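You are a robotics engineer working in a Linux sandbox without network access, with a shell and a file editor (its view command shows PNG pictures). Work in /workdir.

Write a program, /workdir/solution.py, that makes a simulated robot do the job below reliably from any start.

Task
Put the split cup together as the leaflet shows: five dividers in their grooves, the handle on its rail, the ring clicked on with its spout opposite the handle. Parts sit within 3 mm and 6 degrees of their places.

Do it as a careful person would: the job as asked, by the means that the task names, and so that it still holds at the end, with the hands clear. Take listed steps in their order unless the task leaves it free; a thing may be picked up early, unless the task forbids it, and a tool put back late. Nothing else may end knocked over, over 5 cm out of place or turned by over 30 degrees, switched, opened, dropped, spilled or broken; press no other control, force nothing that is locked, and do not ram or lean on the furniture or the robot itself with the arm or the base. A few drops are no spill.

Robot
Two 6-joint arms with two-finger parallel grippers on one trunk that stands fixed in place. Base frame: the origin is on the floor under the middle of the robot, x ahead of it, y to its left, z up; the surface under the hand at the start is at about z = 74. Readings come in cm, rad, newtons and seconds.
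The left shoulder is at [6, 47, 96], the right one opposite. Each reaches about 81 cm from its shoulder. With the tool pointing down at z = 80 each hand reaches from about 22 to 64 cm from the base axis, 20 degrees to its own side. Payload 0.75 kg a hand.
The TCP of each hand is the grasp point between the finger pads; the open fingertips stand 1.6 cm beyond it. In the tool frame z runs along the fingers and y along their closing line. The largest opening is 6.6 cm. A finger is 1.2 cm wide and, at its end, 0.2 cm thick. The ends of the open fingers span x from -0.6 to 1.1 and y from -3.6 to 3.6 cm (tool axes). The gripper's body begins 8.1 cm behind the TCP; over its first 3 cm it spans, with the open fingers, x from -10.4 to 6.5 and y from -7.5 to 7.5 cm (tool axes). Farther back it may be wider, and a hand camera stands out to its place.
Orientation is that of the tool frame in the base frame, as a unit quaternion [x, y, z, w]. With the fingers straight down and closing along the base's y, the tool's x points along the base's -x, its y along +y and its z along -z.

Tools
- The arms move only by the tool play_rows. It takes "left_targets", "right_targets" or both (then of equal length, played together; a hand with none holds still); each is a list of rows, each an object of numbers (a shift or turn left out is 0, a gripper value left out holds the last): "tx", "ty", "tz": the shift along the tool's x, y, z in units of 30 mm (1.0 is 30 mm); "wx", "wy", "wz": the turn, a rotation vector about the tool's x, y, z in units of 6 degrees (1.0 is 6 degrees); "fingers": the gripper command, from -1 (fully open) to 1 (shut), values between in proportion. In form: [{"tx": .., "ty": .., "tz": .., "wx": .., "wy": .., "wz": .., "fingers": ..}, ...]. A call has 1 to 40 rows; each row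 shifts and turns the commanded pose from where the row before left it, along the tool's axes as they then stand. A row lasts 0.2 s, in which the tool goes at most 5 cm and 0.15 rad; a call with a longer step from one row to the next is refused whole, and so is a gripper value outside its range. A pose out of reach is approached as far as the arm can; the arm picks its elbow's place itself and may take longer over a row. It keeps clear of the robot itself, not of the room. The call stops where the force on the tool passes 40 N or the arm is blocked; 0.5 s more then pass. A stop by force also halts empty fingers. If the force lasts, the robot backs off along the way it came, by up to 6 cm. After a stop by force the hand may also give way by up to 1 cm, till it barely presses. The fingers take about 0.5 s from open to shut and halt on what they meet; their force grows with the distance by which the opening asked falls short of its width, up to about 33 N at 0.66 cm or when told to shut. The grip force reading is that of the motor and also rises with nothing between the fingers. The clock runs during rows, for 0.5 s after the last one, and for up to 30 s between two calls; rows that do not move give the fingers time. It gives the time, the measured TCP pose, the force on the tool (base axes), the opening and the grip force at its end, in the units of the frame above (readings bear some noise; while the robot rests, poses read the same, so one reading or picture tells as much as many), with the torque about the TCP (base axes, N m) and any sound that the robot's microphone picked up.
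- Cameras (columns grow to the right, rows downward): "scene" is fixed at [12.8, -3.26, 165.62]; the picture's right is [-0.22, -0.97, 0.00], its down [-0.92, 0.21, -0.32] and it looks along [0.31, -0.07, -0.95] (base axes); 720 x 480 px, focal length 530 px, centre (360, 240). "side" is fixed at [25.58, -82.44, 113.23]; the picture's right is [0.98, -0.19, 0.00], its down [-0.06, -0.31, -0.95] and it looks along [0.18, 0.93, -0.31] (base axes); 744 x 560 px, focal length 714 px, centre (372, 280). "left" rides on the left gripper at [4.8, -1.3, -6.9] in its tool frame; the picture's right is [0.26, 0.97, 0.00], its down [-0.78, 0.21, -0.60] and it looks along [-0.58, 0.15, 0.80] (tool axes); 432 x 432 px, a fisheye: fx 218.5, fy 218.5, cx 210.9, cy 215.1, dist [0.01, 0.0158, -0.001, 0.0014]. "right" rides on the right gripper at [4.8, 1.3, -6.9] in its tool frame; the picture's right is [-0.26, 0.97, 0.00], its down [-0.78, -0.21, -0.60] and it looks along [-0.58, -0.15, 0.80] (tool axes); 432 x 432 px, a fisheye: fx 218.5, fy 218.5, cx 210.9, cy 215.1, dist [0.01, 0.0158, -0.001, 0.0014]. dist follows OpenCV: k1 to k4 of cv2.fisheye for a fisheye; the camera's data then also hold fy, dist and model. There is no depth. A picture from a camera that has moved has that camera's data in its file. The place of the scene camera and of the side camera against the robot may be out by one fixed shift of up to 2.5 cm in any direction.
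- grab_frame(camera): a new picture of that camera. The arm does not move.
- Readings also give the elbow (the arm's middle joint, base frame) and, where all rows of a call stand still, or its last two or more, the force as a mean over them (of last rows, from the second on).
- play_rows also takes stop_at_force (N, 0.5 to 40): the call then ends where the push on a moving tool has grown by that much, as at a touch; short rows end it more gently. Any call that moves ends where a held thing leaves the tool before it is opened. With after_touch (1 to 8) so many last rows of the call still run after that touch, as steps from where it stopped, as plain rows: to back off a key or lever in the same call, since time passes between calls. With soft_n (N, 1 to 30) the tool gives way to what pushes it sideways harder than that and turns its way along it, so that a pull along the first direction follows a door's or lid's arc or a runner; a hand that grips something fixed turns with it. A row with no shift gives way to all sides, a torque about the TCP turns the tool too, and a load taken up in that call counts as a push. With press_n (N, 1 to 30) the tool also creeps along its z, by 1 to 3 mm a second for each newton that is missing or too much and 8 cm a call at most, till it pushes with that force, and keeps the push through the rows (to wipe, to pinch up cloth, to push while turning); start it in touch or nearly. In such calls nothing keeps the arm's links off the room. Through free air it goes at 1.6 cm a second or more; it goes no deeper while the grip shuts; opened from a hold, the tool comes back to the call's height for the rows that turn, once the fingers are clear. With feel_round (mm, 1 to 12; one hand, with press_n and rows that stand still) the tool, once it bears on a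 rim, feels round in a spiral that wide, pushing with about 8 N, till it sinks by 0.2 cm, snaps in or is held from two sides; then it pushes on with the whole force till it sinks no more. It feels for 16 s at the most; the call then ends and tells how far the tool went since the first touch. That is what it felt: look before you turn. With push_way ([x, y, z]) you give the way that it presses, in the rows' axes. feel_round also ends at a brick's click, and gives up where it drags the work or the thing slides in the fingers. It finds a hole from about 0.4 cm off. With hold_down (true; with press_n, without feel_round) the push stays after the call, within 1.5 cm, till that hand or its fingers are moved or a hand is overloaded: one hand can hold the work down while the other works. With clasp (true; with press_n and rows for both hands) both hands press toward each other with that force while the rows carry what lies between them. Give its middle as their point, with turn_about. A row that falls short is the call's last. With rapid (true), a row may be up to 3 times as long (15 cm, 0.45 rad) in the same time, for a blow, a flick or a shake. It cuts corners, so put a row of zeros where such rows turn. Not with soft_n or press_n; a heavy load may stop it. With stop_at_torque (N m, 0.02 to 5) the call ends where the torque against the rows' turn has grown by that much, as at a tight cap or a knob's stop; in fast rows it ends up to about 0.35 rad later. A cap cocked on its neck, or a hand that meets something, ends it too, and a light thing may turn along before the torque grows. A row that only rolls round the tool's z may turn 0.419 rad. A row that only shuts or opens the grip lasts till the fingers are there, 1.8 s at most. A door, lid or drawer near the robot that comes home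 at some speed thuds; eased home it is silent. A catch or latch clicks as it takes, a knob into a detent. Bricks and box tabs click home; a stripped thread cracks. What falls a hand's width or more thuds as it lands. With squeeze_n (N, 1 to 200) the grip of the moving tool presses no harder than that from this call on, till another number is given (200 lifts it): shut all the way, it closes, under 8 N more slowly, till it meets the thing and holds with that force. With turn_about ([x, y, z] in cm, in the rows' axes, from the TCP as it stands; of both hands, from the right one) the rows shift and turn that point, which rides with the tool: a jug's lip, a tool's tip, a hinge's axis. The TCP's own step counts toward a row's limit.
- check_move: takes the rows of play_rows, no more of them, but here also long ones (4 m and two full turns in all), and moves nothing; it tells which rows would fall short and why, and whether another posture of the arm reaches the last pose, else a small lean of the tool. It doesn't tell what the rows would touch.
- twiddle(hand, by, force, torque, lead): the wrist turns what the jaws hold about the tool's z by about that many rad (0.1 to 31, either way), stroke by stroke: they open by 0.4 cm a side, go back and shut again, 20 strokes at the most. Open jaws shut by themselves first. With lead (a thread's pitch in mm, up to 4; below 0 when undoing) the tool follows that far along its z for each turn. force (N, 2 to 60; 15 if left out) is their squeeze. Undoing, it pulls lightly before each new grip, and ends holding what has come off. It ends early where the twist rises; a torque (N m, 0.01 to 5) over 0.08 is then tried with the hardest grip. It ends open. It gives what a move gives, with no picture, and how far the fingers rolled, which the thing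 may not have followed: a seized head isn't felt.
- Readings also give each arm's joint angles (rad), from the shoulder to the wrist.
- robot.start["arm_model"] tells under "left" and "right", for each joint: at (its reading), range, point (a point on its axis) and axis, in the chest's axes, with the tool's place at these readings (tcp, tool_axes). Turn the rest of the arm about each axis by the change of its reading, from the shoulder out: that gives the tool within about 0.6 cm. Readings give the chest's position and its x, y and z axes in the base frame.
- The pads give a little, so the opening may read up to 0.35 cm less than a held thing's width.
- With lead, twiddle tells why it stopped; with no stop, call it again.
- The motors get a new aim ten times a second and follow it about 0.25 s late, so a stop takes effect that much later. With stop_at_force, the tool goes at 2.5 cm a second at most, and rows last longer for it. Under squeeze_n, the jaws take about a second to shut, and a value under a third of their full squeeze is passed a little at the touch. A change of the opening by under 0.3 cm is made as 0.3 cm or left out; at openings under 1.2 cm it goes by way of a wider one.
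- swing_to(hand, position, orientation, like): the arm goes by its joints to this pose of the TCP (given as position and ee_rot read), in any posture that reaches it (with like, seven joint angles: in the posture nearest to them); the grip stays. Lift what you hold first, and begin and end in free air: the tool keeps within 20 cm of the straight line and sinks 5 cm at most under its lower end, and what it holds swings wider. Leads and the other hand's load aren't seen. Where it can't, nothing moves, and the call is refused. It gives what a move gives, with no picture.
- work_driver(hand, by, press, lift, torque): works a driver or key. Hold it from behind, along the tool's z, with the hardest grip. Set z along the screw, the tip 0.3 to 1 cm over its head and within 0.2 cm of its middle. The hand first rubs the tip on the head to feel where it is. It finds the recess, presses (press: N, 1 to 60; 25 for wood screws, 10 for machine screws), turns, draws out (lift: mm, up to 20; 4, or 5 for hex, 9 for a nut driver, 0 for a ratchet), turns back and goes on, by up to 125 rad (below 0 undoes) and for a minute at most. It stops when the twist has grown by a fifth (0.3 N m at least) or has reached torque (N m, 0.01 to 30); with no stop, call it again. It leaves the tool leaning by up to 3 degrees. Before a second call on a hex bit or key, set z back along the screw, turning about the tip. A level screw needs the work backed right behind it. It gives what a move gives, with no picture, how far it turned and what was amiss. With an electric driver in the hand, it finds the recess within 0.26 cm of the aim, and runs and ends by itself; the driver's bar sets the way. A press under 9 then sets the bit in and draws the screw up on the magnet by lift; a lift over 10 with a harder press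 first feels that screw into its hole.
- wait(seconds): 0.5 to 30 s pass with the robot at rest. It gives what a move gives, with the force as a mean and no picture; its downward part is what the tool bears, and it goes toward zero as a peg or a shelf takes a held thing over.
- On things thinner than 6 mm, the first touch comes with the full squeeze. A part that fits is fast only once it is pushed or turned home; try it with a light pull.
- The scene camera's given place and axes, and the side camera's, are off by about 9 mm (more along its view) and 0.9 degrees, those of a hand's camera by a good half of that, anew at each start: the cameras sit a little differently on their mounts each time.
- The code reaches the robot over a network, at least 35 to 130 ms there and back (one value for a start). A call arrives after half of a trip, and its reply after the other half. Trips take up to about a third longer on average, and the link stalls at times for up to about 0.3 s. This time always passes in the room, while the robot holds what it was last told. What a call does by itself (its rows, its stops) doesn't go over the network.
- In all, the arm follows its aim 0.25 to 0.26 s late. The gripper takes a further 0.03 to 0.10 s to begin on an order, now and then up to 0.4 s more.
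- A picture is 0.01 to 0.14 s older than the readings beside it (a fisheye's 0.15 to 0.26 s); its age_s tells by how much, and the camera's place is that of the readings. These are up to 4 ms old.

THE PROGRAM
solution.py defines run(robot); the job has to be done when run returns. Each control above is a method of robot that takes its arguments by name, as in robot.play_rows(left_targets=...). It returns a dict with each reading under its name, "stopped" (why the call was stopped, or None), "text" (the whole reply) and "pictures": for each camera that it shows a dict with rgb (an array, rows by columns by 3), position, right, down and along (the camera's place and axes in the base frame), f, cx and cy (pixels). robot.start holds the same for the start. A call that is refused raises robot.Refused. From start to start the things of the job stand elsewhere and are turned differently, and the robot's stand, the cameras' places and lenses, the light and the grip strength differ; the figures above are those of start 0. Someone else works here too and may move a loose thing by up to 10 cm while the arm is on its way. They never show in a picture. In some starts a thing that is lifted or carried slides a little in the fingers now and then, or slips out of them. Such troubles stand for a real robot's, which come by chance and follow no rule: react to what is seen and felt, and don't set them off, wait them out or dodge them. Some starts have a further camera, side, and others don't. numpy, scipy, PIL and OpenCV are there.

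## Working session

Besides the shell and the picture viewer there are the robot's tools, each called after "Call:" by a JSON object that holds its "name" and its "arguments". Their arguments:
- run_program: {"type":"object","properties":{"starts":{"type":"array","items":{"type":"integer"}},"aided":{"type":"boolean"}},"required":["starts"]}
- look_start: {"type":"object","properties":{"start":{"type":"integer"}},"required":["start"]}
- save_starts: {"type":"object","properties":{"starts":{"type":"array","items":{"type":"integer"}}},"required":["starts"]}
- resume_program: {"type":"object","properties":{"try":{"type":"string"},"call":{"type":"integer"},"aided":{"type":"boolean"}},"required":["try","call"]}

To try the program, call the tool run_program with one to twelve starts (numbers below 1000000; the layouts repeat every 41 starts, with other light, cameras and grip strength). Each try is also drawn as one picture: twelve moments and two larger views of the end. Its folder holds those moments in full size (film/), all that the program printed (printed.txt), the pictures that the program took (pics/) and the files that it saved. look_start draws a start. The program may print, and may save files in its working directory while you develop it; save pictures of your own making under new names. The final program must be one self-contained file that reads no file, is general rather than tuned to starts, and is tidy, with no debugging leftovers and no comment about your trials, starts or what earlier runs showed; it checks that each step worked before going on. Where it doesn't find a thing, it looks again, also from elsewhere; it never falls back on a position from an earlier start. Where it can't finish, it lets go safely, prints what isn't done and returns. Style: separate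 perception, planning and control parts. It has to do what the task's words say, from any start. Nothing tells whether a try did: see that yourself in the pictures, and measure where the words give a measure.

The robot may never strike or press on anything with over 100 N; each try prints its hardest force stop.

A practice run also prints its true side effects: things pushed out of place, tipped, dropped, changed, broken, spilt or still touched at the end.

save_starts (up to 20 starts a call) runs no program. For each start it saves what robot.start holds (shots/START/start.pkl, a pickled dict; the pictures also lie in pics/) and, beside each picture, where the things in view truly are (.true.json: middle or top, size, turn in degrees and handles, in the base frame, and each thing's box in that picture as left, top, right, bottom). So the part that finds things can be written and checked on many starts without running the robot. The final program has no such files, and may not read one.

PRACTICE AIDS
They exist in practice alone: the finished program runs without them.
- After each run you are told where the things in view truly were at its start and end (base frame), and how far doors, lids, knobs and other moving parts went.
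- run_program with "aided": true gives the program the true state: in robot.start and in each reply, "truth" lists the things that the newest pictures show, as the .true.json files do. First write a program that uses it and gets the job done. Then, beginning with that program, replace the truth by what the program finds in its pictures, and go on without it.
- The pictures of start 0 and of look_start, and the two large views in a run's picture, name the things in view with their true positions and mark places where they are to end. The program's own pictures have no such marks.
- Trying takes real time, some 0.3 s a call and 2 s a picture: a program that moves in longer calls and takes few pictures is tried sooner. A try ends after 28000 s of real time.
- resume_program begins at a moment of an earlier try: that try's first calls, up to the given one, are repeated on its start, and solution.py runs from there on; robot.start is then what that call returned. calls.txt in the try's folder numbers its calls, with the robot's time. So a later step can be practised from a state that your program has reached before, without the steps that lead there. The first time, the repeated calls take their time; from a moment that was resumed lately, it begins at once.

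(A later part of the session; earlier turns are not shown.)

Call:
{"name": "run_program", "arguments": {"starts": [0,1,2], "aided": true}}

```text
start 0: the program ran to its end; ended at 130 s after 76 calls; force stops 0; side effects: none; picture: runs/016_start0/film.png
truly, at the start (base frame, cm): split cup middle [35.2, -11.7, 78.2], turned -19.0 degrees; blue divider middle [38.4, 7.7, 78.5], turned -112.0 degrees; yellow divider middle [46.3, 4.4, 78.5], turned -112.0 degrees; yellow divider middle [30.8, 10.8, 78.5], turned -112.0 degrees; red divider middle [34.5, 9.3, 78.5], turned -112.0 degrees; red divider middle [42.3, 6.1, 78.5], turned -112.0 degrees; cup handle middle [47.2, -7.8, 76.9], turned 14.0 degrees; spout ring middle [42.1, -28.7, 75.3], turned 179.0 degrees; divider rack middle [38.5, 7.7, 75.1], turned -112.0 degrees; split cup leaflet middle [70.7, -7.2, 87.3], turned -70.0 degrees
truly, at the end (base frame, cm): split cup middle [28.4, -2.7, 78.2], turned -69.0 degrees; blue divider middle [28.1, -2.1, 78.4], turned -69.0 degrees; yellow divider middle [46.3, 4.4, 78.5], turned -113.0 degrees; yellow divider middle [30.8, 10.9, 78.5], turned -113.0 degrees; red divider middle [34.5, 9.3, 78.5], turned -113.0 degrees; red divider middle [42.2, 6.1, 78.5], turned -113.0 degrees; cup handle middle [47.2, -7.8, 76.9], turned 14.0 degrees; spout ring middle [42.1, -28.7, 75.3], turned 179.0 degrees; divider rack middle [38.4, 7.7, 75.1], turned -113.0 degrees; red painting middle [32.6, 55.0, 74.8], turned -96.0 degrees; purple painting middle [45.6, 55.0, 74.8], turned -82.0 degrees; split cup leaflet middle [70.7, -7.2, 87.3], turned -70.0 degrees
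Not done: the fingers landed on something
calls 76 t 130.2 cpu 12

start 1: the program ran to its end; ended at 474 s after 280 calls; force stops 0; side effects: none; picture: runs/016_start1/film.png
truly, at the start (base frame, cm): split cup middle [45.5, -14.7, 78.2], turned 155.0 degrees; blue divider middle [46.2, 15.6, 78.5], turned -81.0 degrees; yellow divider middle [54.7, 16.9, 78.5], turned -81.0 degrees; yellow divider middle [38.1, 14.3, 78.5], turned -81.0 degrees; red divider middle [42.1, 14.9, 78.5], turned -81.0 degrees; red divider middle [50.4, 16.2, 78.5], turned -81.0 degrees; cup handle middle [29.8, -32.3, 76.9], turned 26.0 degrees; spout ring middle [55.4, -32.6, 75.3], turned 0.0 degrees; divider rack middle [46.3, 15.6, 75.1], turned -81.0 degrees
truly, at the end (base frame, cm): split cup middle [33.3, -2.1, 78.2], turned -62.0 degrees; blue divider middle [33.0, -1.5, 78.4], turned -62.0 degrees; yellow divider middle [31.5, -2.3, 78.4], turned -62.0 degrees; yellow divider middle [34.5, -0.7, 78.4], turned -62.0 degrees; red divider middle [30.1, -3.1, 78.4], turned -62.0 degrees; red divider middle [35.9, 0.0, 78.4], turned -62.0 degrees; cup handle middle [36.7, -8.3, 78.1], turned -62.0 degrees; spout ring middle [32.6, -0.7, 83.1], turned -62.0 degrees; red painting middle [37.6, 50.0, 74.8], turned -96.0 degrees; purple painting middle [50.6, 50.0, 74.8], turned -82.0 degrees
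calls 280 t 474.2 cpu 50

start 2: the program ran to its end; ended at 358 s after 210 calls; force stops 0; side effects: split handle is still touched; picture: runs/016_start2/film.png
truly, at the start (base frame, cm): split cup middle [50.2, 5.1, 78.2], turned 23.0 degrees; blue divider middle [52.4, 20.3, 78.5], turned -92.0 degrees; yellow divider middle [61.0, 20.0, 78.5], turned -92.0 degrees; yellow divider middle [44.2, 20.7, 78.5], turned -92.0 degrees; red divider middle [48.2, 20.5, 78.5], turned -92.0 degrees; red divider middle [56.6, 20.2, 78.5], turned -92.0 degrees; cup handle middle [38.1, -1.6, 76.9], turned 159.0 degrees; spout ring middle [44.6, -15.7, 75.3], turned -67.0 degrees; divider rack middle [52.5, 20.3, 75.1], turned -92.0 degrees; red painting middle [37.6, 60.0, 74.8], turned -96.0 degrees; purple painting middle [50.6, 60.0, 74.8], turned -82.0 degrees
truly, at the end (base frame, cm): split cup middle [41.7, 8.4, 78.2], turned 163.0 degrees; blue divider middle [42.3, 8.2, 78.4], turned -17.0 degrees; yellow divider middle [42.8, 9.8, 78.4], turned -17.0 degrees; yellow divider middle [41.8, 6.6, 78.4], turned -17.0 degrees; red divider middle [43.2, 11.4, 78.4], turned -16.0 degrees; red divider middle [41.4, 5.0, 78.4], turned -17.0 degrees; cup handle middle [34.3, 10.6, 88.9], turned 161.0 degrees; spout ring middle [44.6, -15.7, 75.3], turned -67.0 degrees; divider rack middle [51.9, 20.4, 75.1], turned -93.0 degrees; hub disc middle [55.6, -68.5, 74.7], turned -90.0 degrees; split cup leaflet middle [78.3, 10.3, 87.3], turned -93.0 degrees; spindle knob middle [62.6, -62.5, 74.9], turned -90.0 degrees
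Not done: the cup isn't where it was
calls 210 t 358.4 cpu 34
```

```bash
cd /workdir; for d in runs/016*; do echo $d; grep "examine" $d/log.txt;  sed -n '/shut ring/,$p' $d/log.txt | sed -n '/entered/,$p' | grep -v "TRUTH.*divider\|grip ring" | cut -c1-250; done
```

```text
runs/016_start0
c12 examine right 0 1.21 5.58 3.78
c35 examine right 0 -0.24 3.70 2.05
runs/016_start1
c12 examine right 0 -0.25 4.75 3.18
c35 examine right 0 0.43 4.27 2.62
c265 entered 0.61 <-0.04 -0.00 0.59 | 0.8 0.3 -0.0> [0.04, 0.01]
c268    TRUTH split cup (33.4, -2.2, 78.2, -62.0, 0, 74.0, 82.5)
c268    TRUTH cup handle (36.7, -8.5, 78.1, -62.0, 1, 75.1, 81.0)
c268    TRUTH spout ring (32.6, -0.8, 83.2, -62.0, 1, 81.7, 84.6)
c268 locate cup [sup 0.17 n 25] #94
c268 pressed 10 [1.8, 0.2, 10.7] <-0.23 0.19 8.12 | 1.5 1.2 0.0> 
c271    TRUTH split cup (33.5, -2.0, 78.2, -62.0, 0, 74.0, 82.5)
c271    TRUTH cup handle (36.8, -8.2, 78.1, -62.0, 1, 75.1, 81.0)
c271    TRUTH spout ring (32.8, -0.5, 83.1, -62.0, 1, 81.7, 84.6)
c271 locate cup [sup 0.24 n 13] #96
c271 pressed 16 [-0.2, -1.9, 17.4] <-0.41 0.46 8.18 | 1.8 1.4 -0.0> 
c272 REPLY None {'heard': 'snap'}
c274    TRUTH split cup (33.6, -1.7, 78.2, -62.0, 0, 74.0, 82.5)
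c274    TRUTH cup handle (37.0, -7.9, 78.1, -62.0, 1, 75.1, 81.0)
c274    TRUTH spout ring (32.9, -0.3, 83.1, -62.0, 0, 81.7, 84.4)
c274 locate cup [sup 0.24 n 12] #98
c274 pressed 22 [-0.7, -3.0, 22.9] <-0.50 0.65 8.06 | 0.7 1.1 0.1> 
c277    TRUTH split cup (33.8, -1.3, 78.2, -62.0, 0, 74.0, 82.5)
c277    TRUTH cup handle (37.2, -7.5, 78.1, -62.0, 1, 75.1, 81.0)
c277    TRUTH spout ring (33.1, 0.1, 83.0, -62.0, 0, 81.7, 84.4)
c277 locate cup [sup 0.13 n 20] #100
c277 pressed 30 [-0.3, -2.9, 31.8] <-0.82 0.93 7.99 | 0.5 1.0 0.1> 
runs/016_start2
c12 examine left 0 0.49 3.03 1.29
c36 examine left 0 -0.31 4.87 2.66
```

```bash
cd /workdir; ls; wc -l src/*; cat src/60_task*
```

```text
dev
pics
runs
shots
solution.py
src
start0
view
  199 src/00_geometry.py
  102 src/10_models.py
  415 src/20_perception.py
  145 src/30_kinematics.py
  244 src/35_scene.py
  209 src/40_planning.py
  124 src/50_control.py
  315 src/60_task.py
 1753 total
# ======================================================================================
# The job
# ======================================================================================

CLOSE_LOOK = 2.6        # height above a grasp of the last look


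def bottom_miss(shape, pose, wanted):
    """How far the foot of a shape is, sideways, from where it should be."""
    foot = shape.corners[shape.corners[:, 2] < 0.01]
    if shape is HANDLE:
        foot = foot[foot[:, 0] < -1.5]
    return np.abs((apply(pose, foot) - apply(wanted, foot))[:, :2]).max(0)


class Job:
    def __init__(self, robot):
        self.scene = Scene()
        self.estimator = Estimator([self.scene.cup] + self.scene.parts)
        self.eyes = Eyes(robot, self.scene, self.estimator)
        self.arms = {hand: Arm(robot, hand, self.estimator) for hand in SIDE}

    # ---- moving ----

    def travel(self, arm, goal, ignoring=(), floors=(SAFE_HEIGHT,)):
        points = swept_points(arm.gap, arm.load, arm.grip)
        poses = route(arm.hand, arm.aim, goal, points, self.scene.standing(*ignoring), floors)
        if poses is None:
            raise Trouble("there is no clear way")
        if not arm.glide(poses[1:], 2.5 if arm.load else 3.5, eased=True):
            raise Trouble("the arm was stopped: " + arm.reply["stopped"])
        arm.take_stock()

    def park(self, arm):
        if norm((arm.aim - parking(arm.hand))[:3, 3]) > 6:
            self.travel(arm, parking(arm.hand))

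    def use(self, hand):
        """The arm that works next; the other one makes way."""
        for other in self.arms.values():
            if other.hand != hand:
                self.park(other)
        return self.arms[hand]

    # ---- looking ----

    def prepare(self):
        for arm in self.arms.values():
            arm.open_to(MAX_GAP)
            views = [None, parking(arm.hand)] + [tool_at((30, y * -SIDE[arm.hand], 102), 0, 0) for y in (35, 25, 45)]
            for view in views:
                if view is not None:
                    self.travel(arm, view)
                if self.eyes.calibrate(arm):
                    break
            else:
                raise Trouble("the %s hand's camera doesn't show its fingers" % arm.hand)
            self.park(arm)
        picture = self.eyes.overview()
        self.eyes.spot_furniture(picture)
        for thing in (self.scene.rack, self.scene.cup, self.scene.ring, self.scene.handle):
            if not self.eyes.spot(picture, thing):
                raise Trouble("the %s can't be found" % thing.name)

    def find(self, arm, thing):
        picture = self.eyes.picture(arm)
        if not self.eyes.locate(arm, picture, thing):
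            raise Trouble("the %s isn't where it was" % thing.name)
        return picture

    def view(self, thing, heading, back, height, hands=SIDE):
        """Takes a hand's camera to look at a thing along a heading; gives the arm, or None."""
        obstacles = self.scene.standing()
        poses = {hand: viewpoint(hand, self.estimator.mounts[hand], thing.pose[:3, 3], heading, back, height, obstacles)
                 for hand in hands}
        hand = min((hand for hand in poses if poses[hand] is not None), key=lambda h: strain(h, poses[h]), default=None)
        if hand is None:
            return None
        arm = self.use(hand)
        self.travel(arm, poses[hand])
        return arm

    def examine_cup(self, with_rail):
        """Makes sure of the line of the cup's grooves, and if asked, of the end at which its rail is."""
        cup = self.scene.cup
        votes = np.exp(-(wrap(2 * (CUP_YAWS - yaw_of(cup.pose))) / (24 * DEG)) ** 2)
        for detour in (0, 180, 50, 0, -50, 0, 120, -120, 0):
            heading = yaw_of(cup.pose) + (180 + detour) * DEG
            arm = self.view(cup, heading, 7, 23) or self.view(cup, heading + np.pi, 7, 23)
            if arm is None:
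                continue
            votes = 0.8 * votes + self.eyes.cup_votes(arm, self.find(arm, cup))
            change = wrap(votes.argmax() * DEG - yaw_of(cup.pose))
            lead = lead_of(votes if with_rail else np.maximum(votes[:180], votes[180:]))
            note('examine', arm.hand, detour, change / DEG, votes.max(), lead)  #D
            if abs(change) > 3 * DEG and (with_rail or lead > 1.2 or abs(change) < 170 * DEG):
                self.estimator.put(cup, cup.pose @ turn(Z, change), STANDING * [1, 1, 1, 1, 1, 0.3])
            if abs(wrap(2 * change)) < 8 * DEG and votes.max() > 2.2 and lead > 1.0:
                return
        raise Trouble("the cup's grooves can't be made out")

    # ---- taking and leaving ----

    def neighbours(self, thing):
        """What the fingers come close to when they take a thing."""
        return [thing] if thing.slot is None else [self.scene.rack] + self.scene.dividers

    def take(self, thing, grasp):
        arm = self.use(grasp.hand)
        arm.open_to(MAX_GAP if not thing.seen_close else grasp.opening)
        far_look = height = max(SAFE_HEIGHT + 3.5 - (thing.pose @ grasp.pose)[2, 3], 6)
        for _ in range(7):
            self.travel(arm, shift(z=height) @ thing.pose @ grasp.pose, self.neighbours(thing) if height == CLOSE_LOOK else ())
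            self.find(arm, thing)
            goal = thing.pose @ grasp.pose
            miss = norm((goal - arm.pose)[:2, 3]) + 3 * norm(to_twist(inverse(arm.pose) @ goal)[3:])
            note('approach', thing.name, height, miss)  #D
            if not reaches(arm.hand, goal) or miss > 8:
                raise Trouble("the %s has to be taken another way" % thing.name)
            if height == CLOSE_LOOK and miss < 0.6:
                break
            height = CLOSE_LOOK if miss < 2 else far_look
            if abs(arm.gap - grasp.opening) > 0.4:
                arm.open_to(grasp.opening)
        else:
            raise Trouble("the hand doesn't come to rest over the " + thing.name)
        if not arm.glide([shift(z=CLOSE_LOOK - 0.4) @ goal, goal], 0.8) or arm.lag > 0.7:
            raise Trouble("the fingers landed on something")
        grip = inverse(arm.pose) @ thing.pose
        arm.open_to(0)
        note('shut', thing.name, arm.gap, arm.lag, to_twist(grip @ grasp.pose))  #D
        if not max(grasp.width - 0.4, 0.07) < arm.gap < grasp.width + 0.4:
            arm.open_to(grasp.opening)
            raise Trouble("the fingers missed the " + thing.name)
        slid = to_twist(grip @ grasp.pose) * [1, 0, 1, 0, 1, 0]
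        arm.load, arm.grip, thing.held = thing, from_twist(slid) @ inverse(grasp.pose), True

    def lift(self, arm, height, speed=1.0):
        if not arm.glide([shift(z=height) @ arm.aim], speed, eased=True):
            raise Trouble("the arm was stopped: " + arm.reply["stopped"])

    def let_go(self, arm, opening, rise):
        thing = arm.load
        self.estimator.put(thing, arm.pose @ arm.grip, STANDING * [0.4, 0.4, 1, 1, 1, 0.3])
        arm.open_to(opening)
        arm.load, thing.held = None, False
        self.lift(arm, rise)
        arm.take_stock()

    def move_thing(self, thing, place, grasp):
        """Carries a thing low over the table and stands it somewhere else."""
        self.take(thing, grasp)
        arm = self.arms[grasp.hand]
        self.lift(arm, 1.8)
        self.eyes.measure_grip(arm, self.eyes.picture(arm))
        self.travel(arm, shift(z=1.8) @ place @ inverse(arm.grip), floors=TABLE + np.array([1.8, 4.5, 7.5, 10.5]))
        self.eyes.measure_grip(arm, self.eyes.picture(arm))
        arm.glide([shift(z=1.2) @ place @ inverse(arm.grip), shift(z=-0.25) @ place @ inverse(arm.grip)], 0.4)
        note('set down', arm.lag, (arm.pose @ arm.grip)[2, 3])  #D
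        self.let_go(arm, grasp.opening, 4)
        self.estimator.put(thing, upright(*thing.pose[:2, 3], TABLE, yaw_of(thing.pose)), STANDING * [0.4, 0.4, 1, 1, 1, 0.3])
        self.find(arm, thing)

    def stand_cup(self):
        plan = plan_cup_move(self.scene)
        note('cup plan', plan and (plan[0], plan[1].hand, plan[1].cost), cup_stand_cost(self.scene.cup.pose), plan and cup_stand_cost(plan[0]))  #D
        if plan is None:
            raise Trouble("there is no place for the cup")
        if cup_stand_cost(plan[0]) < cup_stand_cost(self.scene.cup.pose) - 3:
            self.move_thing(self.scene.cup, *plan)

    # ---- fitting parts into the cup ----

    def observe_fitting(self, arm):
        """Measures the cup and the held part; gives the part's pose in the cup's frame."""
        picture = self.eyes.picture(arm)
        self.eyes.measure_grip(arm, picture)
        if not self.eyes.locate(arm, picture, self.scene.cup):
            raise Trouble("the cup isn't where it was")
        return inverse(self.scene.cup.pose) @ arm.pose @ arm.grip

    def tool_for(self, arm, pose):
        """The tool's pose that brings the held part to this pose in the cup's frame."""
        return self.scene.cup.pose @ pose @ inverse(arm.grip)

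    def hover(self, arm, pose, tolerance):
        """Brings the held part to rest over the cup, within a tolerance along the cup's x and y."""
        for rise in (2.5, 0.7):
            self.travel(arm, shift(z=rise) @ self.tool_for(arm, pose))
            self.observe_fitting(arm)
        for attempt in range(6):
            goal = self.tool_for(arm, pose)
            if norm((goal - arm.aim)[:2, 3]) > 1.5:
                self.travel(arm, shift(z=2.5) @ goal)
            arm.settle(goal)
            now = self.observe_fitting(arm)
            miss = bottom_miss(arm.load.shape, now, pose)
            note('hover', miss, now[2, 3] - pose[2, 3])  #D
            if (miss < np.array(tolerance) * (1 + 0.2 * attempt)).all():
                return
        raise Trouble("the %s doesn't come to rest over its place" % arm.load.name)

    def feed(self, arm, poses, speed):
        if not arm.glide([self.tool_for(arm, pose) for pose in poses], speed):
            raise Trouble("the arm was stopped: " + arm.reply["stopped"])

    def enter(self, arm, way, tolerance, is_in):
        """Leads the held part along its way into the cup, again if it doesn't go in."""
        for _ in range(4):
            self.hover(arm, way[0], tolerance)
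            self.feed(arm, way[1:], 0.25)
            now = self.observe_fitting(arm)
            note('entered', arm.lag, to_twist(inverse(way[-1]) @ now), bottom_miss(arm.load.shape, now, way[-1]))  #D
            if is_in(now):
                return
            self.lift(arm, way[0][2, 3] - way[-1][2, 3] + 1)
        raise Trouble("the %s doesn't go in" % arm.load.name)

    def fit_divider(self, groove):
        colour, scene = groove[0], self.scene
        options = [(divider, seat, best_grasp(scene, divider, divider.pose, scene.cup.pose @ seat, True, (10, 11)))
                   for divider in scene.dividers if divider.shape.colour == colour and divider.seat is None
                   for seat in (divider_seat(*groove), divider_seat(*groove) @ turn(Z, np.pi))]
        options = [option for option in options if option[2]]
        if not options:
            raise Trouble("no %s divider is in reach" % colour)
        divider, seat, grasp = min(options, key=lambda option: option[2].cost)
        arm = self.arms[grasp.hand]
        self.take(divider, grasp)
        self.lift(arm, 2.5, 0.5)
        divider.slot = None
        self.lift(arm, 7.5, 1.5)
        arm.take_stock()
        ahead = -np.sign(arm.grip[0, 0])
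        width = DIVIDER_WIDTH[colour]

        def leaning(outward, height, share):
            return shift(z=height - CUP_FLOOR) @ seat @ shift(ahead * outward) \
                @ about((ahead * width / 2, 0, 0), turn(Y, ahead * share * 1.2 / width))

        way = [leaning(*step) for step in ((-0.3, 9.3, 1), (-0.3, 7.7, 1), (0.12, 7.5, 1), (0.12, 6.8, 0.5), (0.03, 5.8, 0))]
        self.enter(arm, way, (0.2, 0.12),
                   lambda now: abs(now[2, 3] - way[-1][2, 3]) < 0.5 and bottom_miss(divider.shape, now, way[-1])[1] < 0.3)
        self.feed(arm, [way[-1], shift(z=0.8) @ seat], 0.5)
        note('down', arm.lag, arm.force)  #D
        self.let_go(arm, 0.9, 3)
        divider.seat, scene.filled[groove] = seat, divider

    def pick_for_fitting(self, part, seat):
        scene = self.scene
        if not part.seen_close:
            hand = min(SIDE, key=lambda hand: norm((part.pose[:3, 3] - shoulder(hand))[:2]))
            arm = self.view(part, bearing(hand, part.pose[:3, 3]), 8, 21, [hand])
            if arm:
                self.find(arm, part)
        grasp = best_grasp(scene, part, part.pose, scene.cup.pose @ seat, True, (10, 9))
        if grasp is None:
            plan = plan_part_move(scene, part, seat)
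            if plan is None:
                raise Trouble("the %s is out of reach" % part.name)
            self.move_thing(part, *plan)
            grasp = best_grasp(scene, part, part.pose, scene.cup.pose @ seat, True, (10, 9))
        self.take(part, grasp)
        arm = self.arms[grasp.hand]
        self.lift(arm, 2)
        return arm

    def fit_handle(self):
        handle = self.scene.handle
        arm = self.pick_for_fitting(handle, HANDLE_SEAT)
        way = [shift(outward, 0, height - HANDLE_SEAT[2, 3]) @ HANDLE_SEAT
               for outward, height in ((0.25, 9.2), (0.25, 8.0), (-0.12, 7.7), (-0.05, 7.0), (0, 5.6))]
        self.enter(arm, way, (0.15, 0.07),
                   lambda now: abs(now[2, 3] - way[-1][2, 3]) < 0.5 and (bottom_miss(HANDLE, now, way[-1]) < 0.3).all())
        self.feed(arm, [way[-1], shift(z=-0.2) @ HANDLE_SEAT], 0.5)
        note('down', arm.lag, arm.force)  #D
        self.let_go(arm, 3.2, 5)
        handle.seat = HANDLE_SEAT

    def fit_ring(self):
        ring = self.scene.ring
        arm = self.pick_for_fitting(ring, RING_SEAT)
        ahead = -np.sign(arm.grip[0, 1])

        def leaning(outward, height, share):
            return shift(0, ahead * outward, height) @ about((0, ahead * 5.2, 0), turn(X, -ahead * share * 9 * DEG))

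        way = [leaning(*step) for step in ((0.35, 9.3, 1), (0.35, 8.1, 1), (-0.2, 8.05, 1), (-0.15, 7.9, 0.4), (0, 7.6, 0))]
        self.enter(arm, way, (0.12, 0.2), lambda now: (bottom_miss(RING, now, way[-1]) < 0.3).all())
        for force in (10, 16, 22, 30):
            arm.press(force, 2.0)
            picture = self.eyes.picture(arm); self.eyes.measure_grip(arm, picture); self.eyes.locate(arm, picture, self.scene.cup)  #D
            note('pressed', force, arm.force, to_twist(inverse(self.scene.cup.pose) @ arm.pose @ arm.grip), arm.sounds)  #D
        self.let_go(arm, 2.6, 5)
        ring.seat = RING_SEAT

    def assemble(self):
        self.prepare()
        self.examine_cup(with_rail=False)
        self.stand_cup()
        self.examine_cup(with_rail=True)
        for groove in GROOVES:
            self.fit_divider(groove)
        self.fit_handle()
        self.fit_ring()
        for arm in self.arms.values():
            self.park(arm)


def run(robot):
    job = Job(robot)
    try:
        job.assemble()
    except Trouble as trouble:
        print("Not done:", trouble)
```

```bash
cd /workdir; cat src/00_* src/10_* src/50_*
```

```text
"""Puts the split cup together: five dividers, then the handle, then the spout ring.

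Every part is located by fitting its known shape to the outlines in the hand cameras' pictures.
The same fits calibrate the arms as the job goes on.  Lengths are in cm, angles in rad.
"""
import functools
import itertools
from dataclasses import dataclass

import cv2
import numpy as np
from scipy.optimize import least_squares
from scipy.spatial import ConvexHull
from scipy.spatial.transform import Rotation

# ======================================================================================
# Geometry
# ======================================================================================

DEG = np.pi / 180
X, Y, Z = np.eye(3)


def frame(rotation=None, position=(0, 0, 0)):
    """A 4 x 4 pose."""
    pose = np.eye(4)
    if rotation is not None:
        pose[:3, :3] = rotation
    pose[:3, 3] = position
    return pose


def shift(x=0.0, y=0.0, z=0.0):
    return frame(None, (x, y, z))


def turn(axis, angle):
    return frame(Rotation.from_rotvec(axis * angle).as_matrix())


def upright(x, y, z, yaw):
    return shift(x, y, z) @ turn(Z, yaw)


def inverse(pose):
    return frame(pose[:3, :3].T, -pose[:3, :3].T @ pose[:3, 3])


def apply(pose, points):
    return np.asarray(points, float) @ pose[:3, :3].T + pose[:3, 3]


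def from_twist(twist):
    """A pose from a shift and a rotation vector."""
    return frame(Rotation.from_rotvec(twist[3:]).as_matrix(), twist[:3])


def to_twist(pose):
    return np.r_[pose[:3, 3], Rotation.from_matrix(pose[:3, :3]).as_rotvec()]


def between(start, end, share):
    """A pose on the straight way from one pose to another."""
    rotation = Rotation.from_rotvec(share * to_twist(inverse(start) @ end)[3:]).as_matrix()
    return frame(start[:3, :3] @ rotation, start[:3, 3] + share * (end[:3, 3] - start[:3, 3]))


def about(point, motion):
    """The same motion, but turning about this point."""
    return shift(*point) @ motion @ inverse(shift(*point))


def yaw_of(pose):
    return np.arctan2(pose[1, 0], pose[0, 0])


def lean_of(pose):
    return np.arccos(np.clip(pose[2, 2], -1, 1))


def wrap(angle):
    return (angle + np.pi) % (2 * np.pi) - np.pi


def norm(vectors):
    return np.linalg.norm(vectors, axis=-1)


def unit(vectors):
    return vectors / np.maximum(norm(vectors), 1e-9)[..., None]


def soft_step(value, middle, width):
    """Rises from 0 to 1 round the middle; a negative width makes it fall."""
    return 0.5 + 0.5 * np.tanh((value - middle) / width)


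class Convex:
    """A convex solid, given by its corners."""

    def __init__(self, corners):
        self.corners = np.asarray(corners, float)
        faces = ConvexHull(self.corners).equations
        self.planes = faces[np.unique(faces.round(4) + 0.0, axis=0, return_index=True)[1]]

    def depth(self, origin, rays):
        """How far each ray runs before it enters the solid; infinite if it misses."""
        slope = rays @ self.planes[:, :3].T
        slope[np.abs(slope) < 1e-9] = 1e-9
        run = -(self.planes[:, :3] @ origin + self.planes[:, 3]) / slope
        enter = np.where(slope < 0, run, 0).max(-1).clip(0)
        leave = np.where(slope > 0, run, np.inf).min(-1)
        return np.where(enter < leave, enter, np.inf)

    def distance(self, points):
        """At least how far outside the solid each point lies."""
        return (points @ self.planes[:, :3].T + self.planes[:, 3]).max(-1)

    def holds(self, points):
        return self.distance(points) < 0

    def edges(self, spacing):
        """Points along the edges, and the edges' directions there."""
        on_face = np.abs(self.corners @ self.planes[:, :3].T + self.planes[:, 3]) < 1e-3
        points, tangents = [], []
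        for i, j in itertools.combinations(range(len(self.corners)), 2):
            if (on_face[i] & on_face[j]).sum() >= 2:
                span = self.corners[j] - self.corners[i]
                count = max(1, round(norm(span) / spacing))
                points.append(self.corners[i] + np.outer((np.arange(count) + 0.5) / count, span))
                tangents.append(np.tile(unit(span), (count, 1)))
        return np.vstack(points), np.vstack(tangents)


def box(xs, ys, zs):
    return Convex(list(itertools.product(xs, ys, zs)))


def circle(radius, height, spacing):
    """Points of a level circle, and its directions there."""
    angles = np.linspace(0, 2 * np.pi, round(2 * np.pi * radius / spacing), endpoint=False)
    cos, sin = np.cos(angles), np.sin(angles)
    return np.c_[radius * cos, radius * sin, np.full_like(cos, height)], np.c_[-sin, cos, 0 * cos]


class Tube:
    """An upright hollow cylinder round the z axis."""

    def __init__(self, inner, outer, bottom, top):
        self.inner, self.outer, self.bottom, self.top = inner, outer, bottom, top
        self.corners = np.vstack([circle(outer, z, 2.0)[0] for z in (bottom, top)])

    def depth(self, origin, rays):
        flat = np.maximum((rays[..., :2] ** 2).sum(-1), 1e-12)
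        nearest = -(rays[..., :2] @ origin[:2]) / flat
        miss = origin[:2] @ origin[:2] - flat * nearest ** 2
        outer, inner = (np.sqrt(np.maximum(r * r - miss, 0) / flat) for r in (self.outer, self.inner))
        rise = np.where(np.abs(rays[..., 2]) < 1e-9, 1e-9, rays[..., 2])
        ends = (self.bottom - origin[2]) / rise, (self.top - origin[2]) / rise
        enter = np.maximum(np.minimum(*ends), nearest - outer).clip(0)
        leave = np.minimum(np.maximum(*ends), nearest + outer)
        enter = np.where(np.abs(enter - nearest) < inner, nearest + inner, enter)
        return np.where(enter < leave, enter, np.inf)

    def holds(self, points):
        radius, height = norm(points[:, :2]), points[:, 2]
        return (self.inner < radius) & (radius < self.outer) & (self.bottom < height) & (height < self.top)

    def edges(self, spacing):
        rims = [circle(r, z, spacing) for r in (self.inner, self.outer) if r for z in (self.bottom, self.top)]
        return np.vstack([rim[0] for rim in rims]), np.vstack([rim[1] for rim in rims])


class Shape:
    """A rigid thing of one colour, made of solids.  Fits turn it about its pivot."""

    def __init__(self, colour, solids, pivot=(0, 0, 0), spacing=0.25):
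        self.colour, self.solids, self.pivot = colour, solids, np.asarray(pivot, float)
        self.corners = np.vstack([solid.corners for solid in solids])
        self.low, self.high, self.hull = self.corners.min(0), self.corners.max(0), Convex(self.corners)
        edges = [solid.edges(spacing) for solid in solids]
        self.points, self.tangents = (np.vstack(column) for column in zip(*edges))

    def filling(self, heights, spacing):
        """Points of a grid that lie inside the shape."""
        steps = spacing * np.arange(-20, 21)
        grid = np.array(list(itertools.product(steps, steps, heights)))
        return grid[np.any([solid.holds(grid) for solid in self.solids], axis=0)]

    def depth(self, pose, rays):
        """Depth along rays from the origin of the frame in which the shape has this pose."""
        origin, local = inverse(pose)[:3, 3], rays @ pose[:3, :3]
        near = norm(np.cross((self.low + self.high) / 2 - origin, local)) < norm(self.high - self.low) / 2
        depth = np.full(near.shape, np.inf)
        if near.any():
            depth[near] = np.min([solid.depth(origin, local[near]) for solid in self.solids], axis=0)
        return depth


# ======================================================================================
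# Shapes of the parts and of the hand
# ======================================================================================

TABLE = 74.0
CUP_RADIUS, CUP_BORE, CUP_HEIGHT, CUP_FLOOR = 5.1, 4.85, 8.5, 0.47
DIVIDER_HEIGHT, DIVIDER_THICKNESS = 7.9, 0.22
DIVIDER_WIDTH = {"blue": 9.5, "yellow": 8.8, "red": 6.6}
GROOVE_OFFSET = {"blue": 0.0, "yellow": 1.72, "red": 3.33}
RIB_END = {"blue": 4.08, "yellow": 3.72, "red": 2.68}
GROOVES = [("blue", 0), ("yellow", 1), ("yellow", -1), ("red", 1), ("red", -1)]    # in the leaflet's order
RACK_PITCH, RACK_FLOOR, RACK_HEIGHT = 4.2, 0.6, 2.2
RACK_SLOTS = [("blue", 0), ("yellow", 2), ("yellow", -2), ("red", 1), ("red", -1)]
HANDLE_HEIGHT, RAIL_TOP = 5.8, 7.3
RING_SKIRT, RING_TOP = 1.05, 2.7
HANDLE_SEAT = shift(7.7, 0, 1.18)                   # places in the cup, whose x axis points to its rail
RING_SEAT = shift(0, 0, CUP_HEIGHT - 0.85)
MAX_GAP = 6.6
BOTH = (1, -1)


def divider_seat(colour, side):
    return shift(0, side * GROOVE_OFFSET[colour], CUP_FLOOR)


def make_divider(colour):
    half = DIVIDER_WIDTH[colour] / 2
    plate = box((-half, half), (-DIVIDER_THICKNESS / 2, DIVIDER_THICKNESS / 2), (0, DIVIDER_HEIGHT))
    return Shape(colour, [plate], (0, 0, DIVIDER_HEIGHT / 2))


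def make_rail():
    return [box((5.0, 6.4), (-1.2, 1.2), (0, 1.2)), box((5.0, 5.65), (-0.4, 0.4), (1.2, 7.0)),
            box((5.65, 5.95), (-0.75, 0.75), (1.2, RAIL_TOP))]


def make_cup():
    solids = [Tube(CUP_BORE, CUP_RADIUS, 0, CUP_HEIGHT), Tube(0, CUP_BORE, 0, CUP_FLOOR)] + make_rail()
    for (colour, side), end in itertools.product(GROOVES, BOTH):
        y = side * GROOVE_OFFSET[colour]
        solids.append(box((end * RIB_END[colour], end * DIVIDER_WIDTH[colour] / 2), (y - 0.45, y + 0.45), (0, 7.8)))
    return Shape("white", solids, (0, 0, CUP_HEIGHT), spacing=2.0)


def make_handle():
    tall, loop = (0, HANDLE_HEIGHT), (-0.86, 0.86)
    solids = [box((-1.65, -1.32), (-1.2, 1.2), tall), box((1.4, 2.48), loop, (0, 5.77)),
              box((-1.32, 1.4), loop, (0, 0.6)), box((-1.32, 1.4), loop, (4.87, 5.77))]
    for side in BOTH:
        solids += [box((-2.5, -1.65), (0.82 * side, 1.2 * side), tall),
                   box((-2.5, -2.16), (0.46 * side, 0.82 * side), tall)]
    return Shape("teal", solids, (0, 0, HANDLE_HEIGHT / 2), spacing=0.2)


def make_ring():
    top = RING_SKIRT
    solids = [Tube(5.2, 5.45, 0, top - 0.05), Tube(4.565, 5.45, top - 0.05, top),
              box((-0.59, 0.59), (-5, 5), (top - 0.05, top + 0.02)), box((-0.54, 0.54), (-1.53, 1.53), (top, 2.67)),
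              Convex([(x, y * side, z - sink) for x, y, z in ((-7.18, 1.1, 1.83), (-4.6, 2.4, top))
                      for side in BOTH for sink in (0, 0.2)])]
    posts = [(-2.39, 4.83, top), (-4.77, 2.44, top), (-7.35, 1.05, 1.6)]
    for side, wall in itertools.product(BOTH, (posts[:2], posts[1:])):
        solids.append(Convex([(x + 0.2 * inner, (y - 0.27 * inner) * side, z)
                              for x, y, foot in wall for z in (foot, 2.42) for inner in (0, 1)]))
    return Shape("teal", solids, (0, 0, top))


@functools.lru_cache(maxsize=None)
def make_fingers(gap):
    """Both fingers in the tool's frame; only the lines of their tips are used for fitting."""
    def solid(profile, side, thickness):
        return Convex([(x, side * (gap / 2 + 0.099 * (1.59 - z) + outer * thickness(z)), z)
                       for x, z in profile for outer in (0, 1)])

    wedge = [(0.92, 1.59), (-0.08, 1.59), (-2.71, -5.7), (2.37, -5.7)]
    knuckle = circle(0.87, 0, 0.55)[0][:, :2] + (1.97, -5.05)
    root = [(2.3, -5.7), (-2.0, -5.7), (-2.0, -8.1), (2.3, -8.1)]
    solids = [solid(wedge, side, lambda z: 0.135 + 0.316 * (1.59 - z)) for side in BOTH]
    solids += [solid(profile, side, lambda z: 1.9) for profile in (knuckle, root) for side in BOTH]
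    fingers = Shape("black", solids, (4.79, 0, -6.94), spacing=0.15)
    tips = fingers.points[:, 2] > -4.0
    fingers.points, fingers.tangents = fingers.points[tips], fingers.tangents[tips]
    return fingers


@functools.lru_cache(maxsize=None)
def hand_points(gap):
    """Points all over the fingers, the camera and the gripper's body, in the tool's frame."""
    body = [box((3.2, 6.5), (-2.9, 2.9), (-9, -5.6)), box((-4, 4), (-7.5, 7.5), (-14, -8.1)),
            Convex([(x, y, z) for x, z in ((-10.4, -8.1), (-13, -11), (-13, -16), (6.5, -16), (6.5, -8.1))
                    for y in (-3, 3)])]
    solids = make_fingers(gap).solids[:2] + body
    return np.vstack([solid.edges(2.5)[0] for solid in solids] + [solid.corners for solid in solids])


CUP, HANDLE, RING = make_cup(), make_handle(), make_ring()
LEAFLET = Shape("white", [Convex([(x, y, z) for x in (-21, 21) for y, z in ((-9.65, 0), (9.65, 0), (4.4, 26.5))])],
                spacing=2.0)
RACK = Shape("wood", [box((-3, 3), (-10.5, 10.5), (0, RACK_HEIGHT))], spacing=2.0)
DIVIDERS = {colour: make_divider(colour) for colour in DIVIDER_WIDTH}


# ======================================================================================
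# Control
# ======================================================================================

FRICTION = np.array([0.005, 0.014, 0.007, 0.002, 0.003, 0.007])    # how far each joint trails its command


class Trouble(Exception):
    """A step didn't work out."""


def pace(start, end, speed):
    """How many rows a move takes at this many cm a row."""
    twist = to_twist(inverse(start) @ end)
    return max(norm(twist[:3]) / speed, norm(twist[3:]) / min(0.14, 0.05 * speed))


class Arm:
    """Moves one arm through true poses, making up for its reading errors and its friction."""

    def __init__(self, robot, hand, estimator):
        self.robot, self.hand, self.estimator = robot, hand, estimator
        self._read(robot.start)
        self.command = tool_pose(hand, self.joints)
        self.goal = self.joints         # the readings last aimed at
        self.ways = np.zeros(6)         # the direction in which each joint last turned
        self.load, self.grip = None, np.eye(4)      # the thing held, and its pose in the tool's frame
        self.sounds = ""

    def _read(self, reply):
        self.joints = np.delete(reply[self.hand + "_joint angles"], 2)
        self.gap = reply[self.hand + "_finger_gap"]
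        self.force = np.array(reply[self.hand + "_ft_force"])
        self.reply = reply

    @property
    def pose(self):
        return self.estimator.true_pose(self.hand, self.joints)

    @property
    def aim(self):
        return self.estimator.true_pose(self.hand, self.goal)

    def _play(self, rows, **options):
        """Plays rows; tells whether all of them ran."""
        for first in range(0, len(rows), 40):
            self._read(self.robot.play_rows(**{self.hand + "_targets": rows[first:first + 40]}, **options))
            self.sounds += str(self.reply.get("sound", ""))
            heard(self.reply)  #D
            if self.reply["stopped"]:
                self.command, self.goal = tool_pose(self.hand, self.joints), self.joints
                return False
        return True

    def _command(self, joint_commands, rest=1):
        rows = []
        for joints in joint_commands:
            start, end = self.command, tool_pose(self.hand, joints)
            count = max(1, int(np.ceil(pace(start, end, 4.5))))
            for step in range(1, count + 1):
                pose = between(start, end, step / count)
                twist = to_twist(inverse(self.command) @ pose) / np.repeat([3.0, 6 * DEG], 3)
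                rows.append(dict(zip(("tx", "ty", "tz", "wx", "wy", "wz"), twist.tolist())))
                self.command = pose
        return self._play(rows + [{"tz": 0.0}] * rest)

    def follow(self, path):
        """Goes through these joint readings, one to a row."""
        commands = []
        for joints in path:
            change = joints - self.goal
            self.ways = np.where(np.abs(change) > 0.0004, np.sign(change), self.ways)
            self.goal = joints
            commands.append(joints + self.ways * FRICTION)
        return self._command(commands)

    def glide(self, poses, speed, eased=False):
        """Goes through these poses on straight lines, at this many cm a row."""
        poses = [self.aim] + list(poses)
        marks = np.cumsum([0] + [pace(a, b, speed) + 1e-6 for a, b in zip(poses, poses[1:])])
        shares = np.linspace(0, 1, int(marks[-1] * (1.3 if eased else 1)) + 3)[1:]
        if eased:
            shares = shares - 0.6 * np.sin(2 * np.pi * shares) / (2 * np.pi)
        places = np.interp(shares * marks[-1], marks, np.arange(len(poses))).clip(0, len(poses) - 1 - 1e-9)
        return self.follow([self.estimator.readings_for(self.hand, between(poses[int(at)], poses[int(at) + 1], at % 1))
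                            for at in places])

    @property
    def lag(self):
        """How far the tool stays above its goal, as when something is in its way."""
        return (self.pose - self.aim)[2, 3]

    def press(self, force, seconds):
        """Pushes straight down."""
        way = (self.pose[:3, :3].T @ -Z).tolist()
        self._play([{"tz": 0.0}] * round(seconds / 0.2), press_n=force, push_way=way)
        self.command, self.goal = tool_pose(self.hand, self.joints + self.ways * FRICTION), self.joints

    def take_stock(self, trust=1.0):
        """After a move through free air: the command has drifted by as much as the arm has missed its goal."""
        self.command = tool_pose(self.hand, self.goal + self.ways * FRICTION + trust * (self.joints - self.goal))

    def settle(self, pose, onward=-Z, tolerance=0.08):
        """Comes to rest on a nearby pose, with the joints' play taken up for a move in the onward direction."""
        self.goal = self.estimator.readings_for(self.hand, pose)
        ahead = self.estimator.readings_for(self.hand, shift(*onward) @ pose) - self.goal
        self.ways = np.where(ahead < -0.0004, -1.0, 1.0)
        end, back = self.goal + self.ways * FRICTION, self.ways * (2 * FRICTION + 0.009)
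        for trust in (1.0, 0.8, 0.6, 0.6):
            if not self._command([end - share * back for share in (1, 1, 0.5, 0.2, 0.07, 0)]):
                return False
            self.take_stock(trust)
            if norm((self.pose - pose)[:3, 3] * [1, 1, 0.5]) < tolerance:
                break
        return True

    def open_to(self, gap):
        fingers = float(np.clip(1 - 2 * gap / MAX_GAP, -1, 1))
        self._play([{"fingers": fingers}, {"fingers": fingers}])

    def rest(self):
        self._read(self.robot.wait(seconds=0.5))
```

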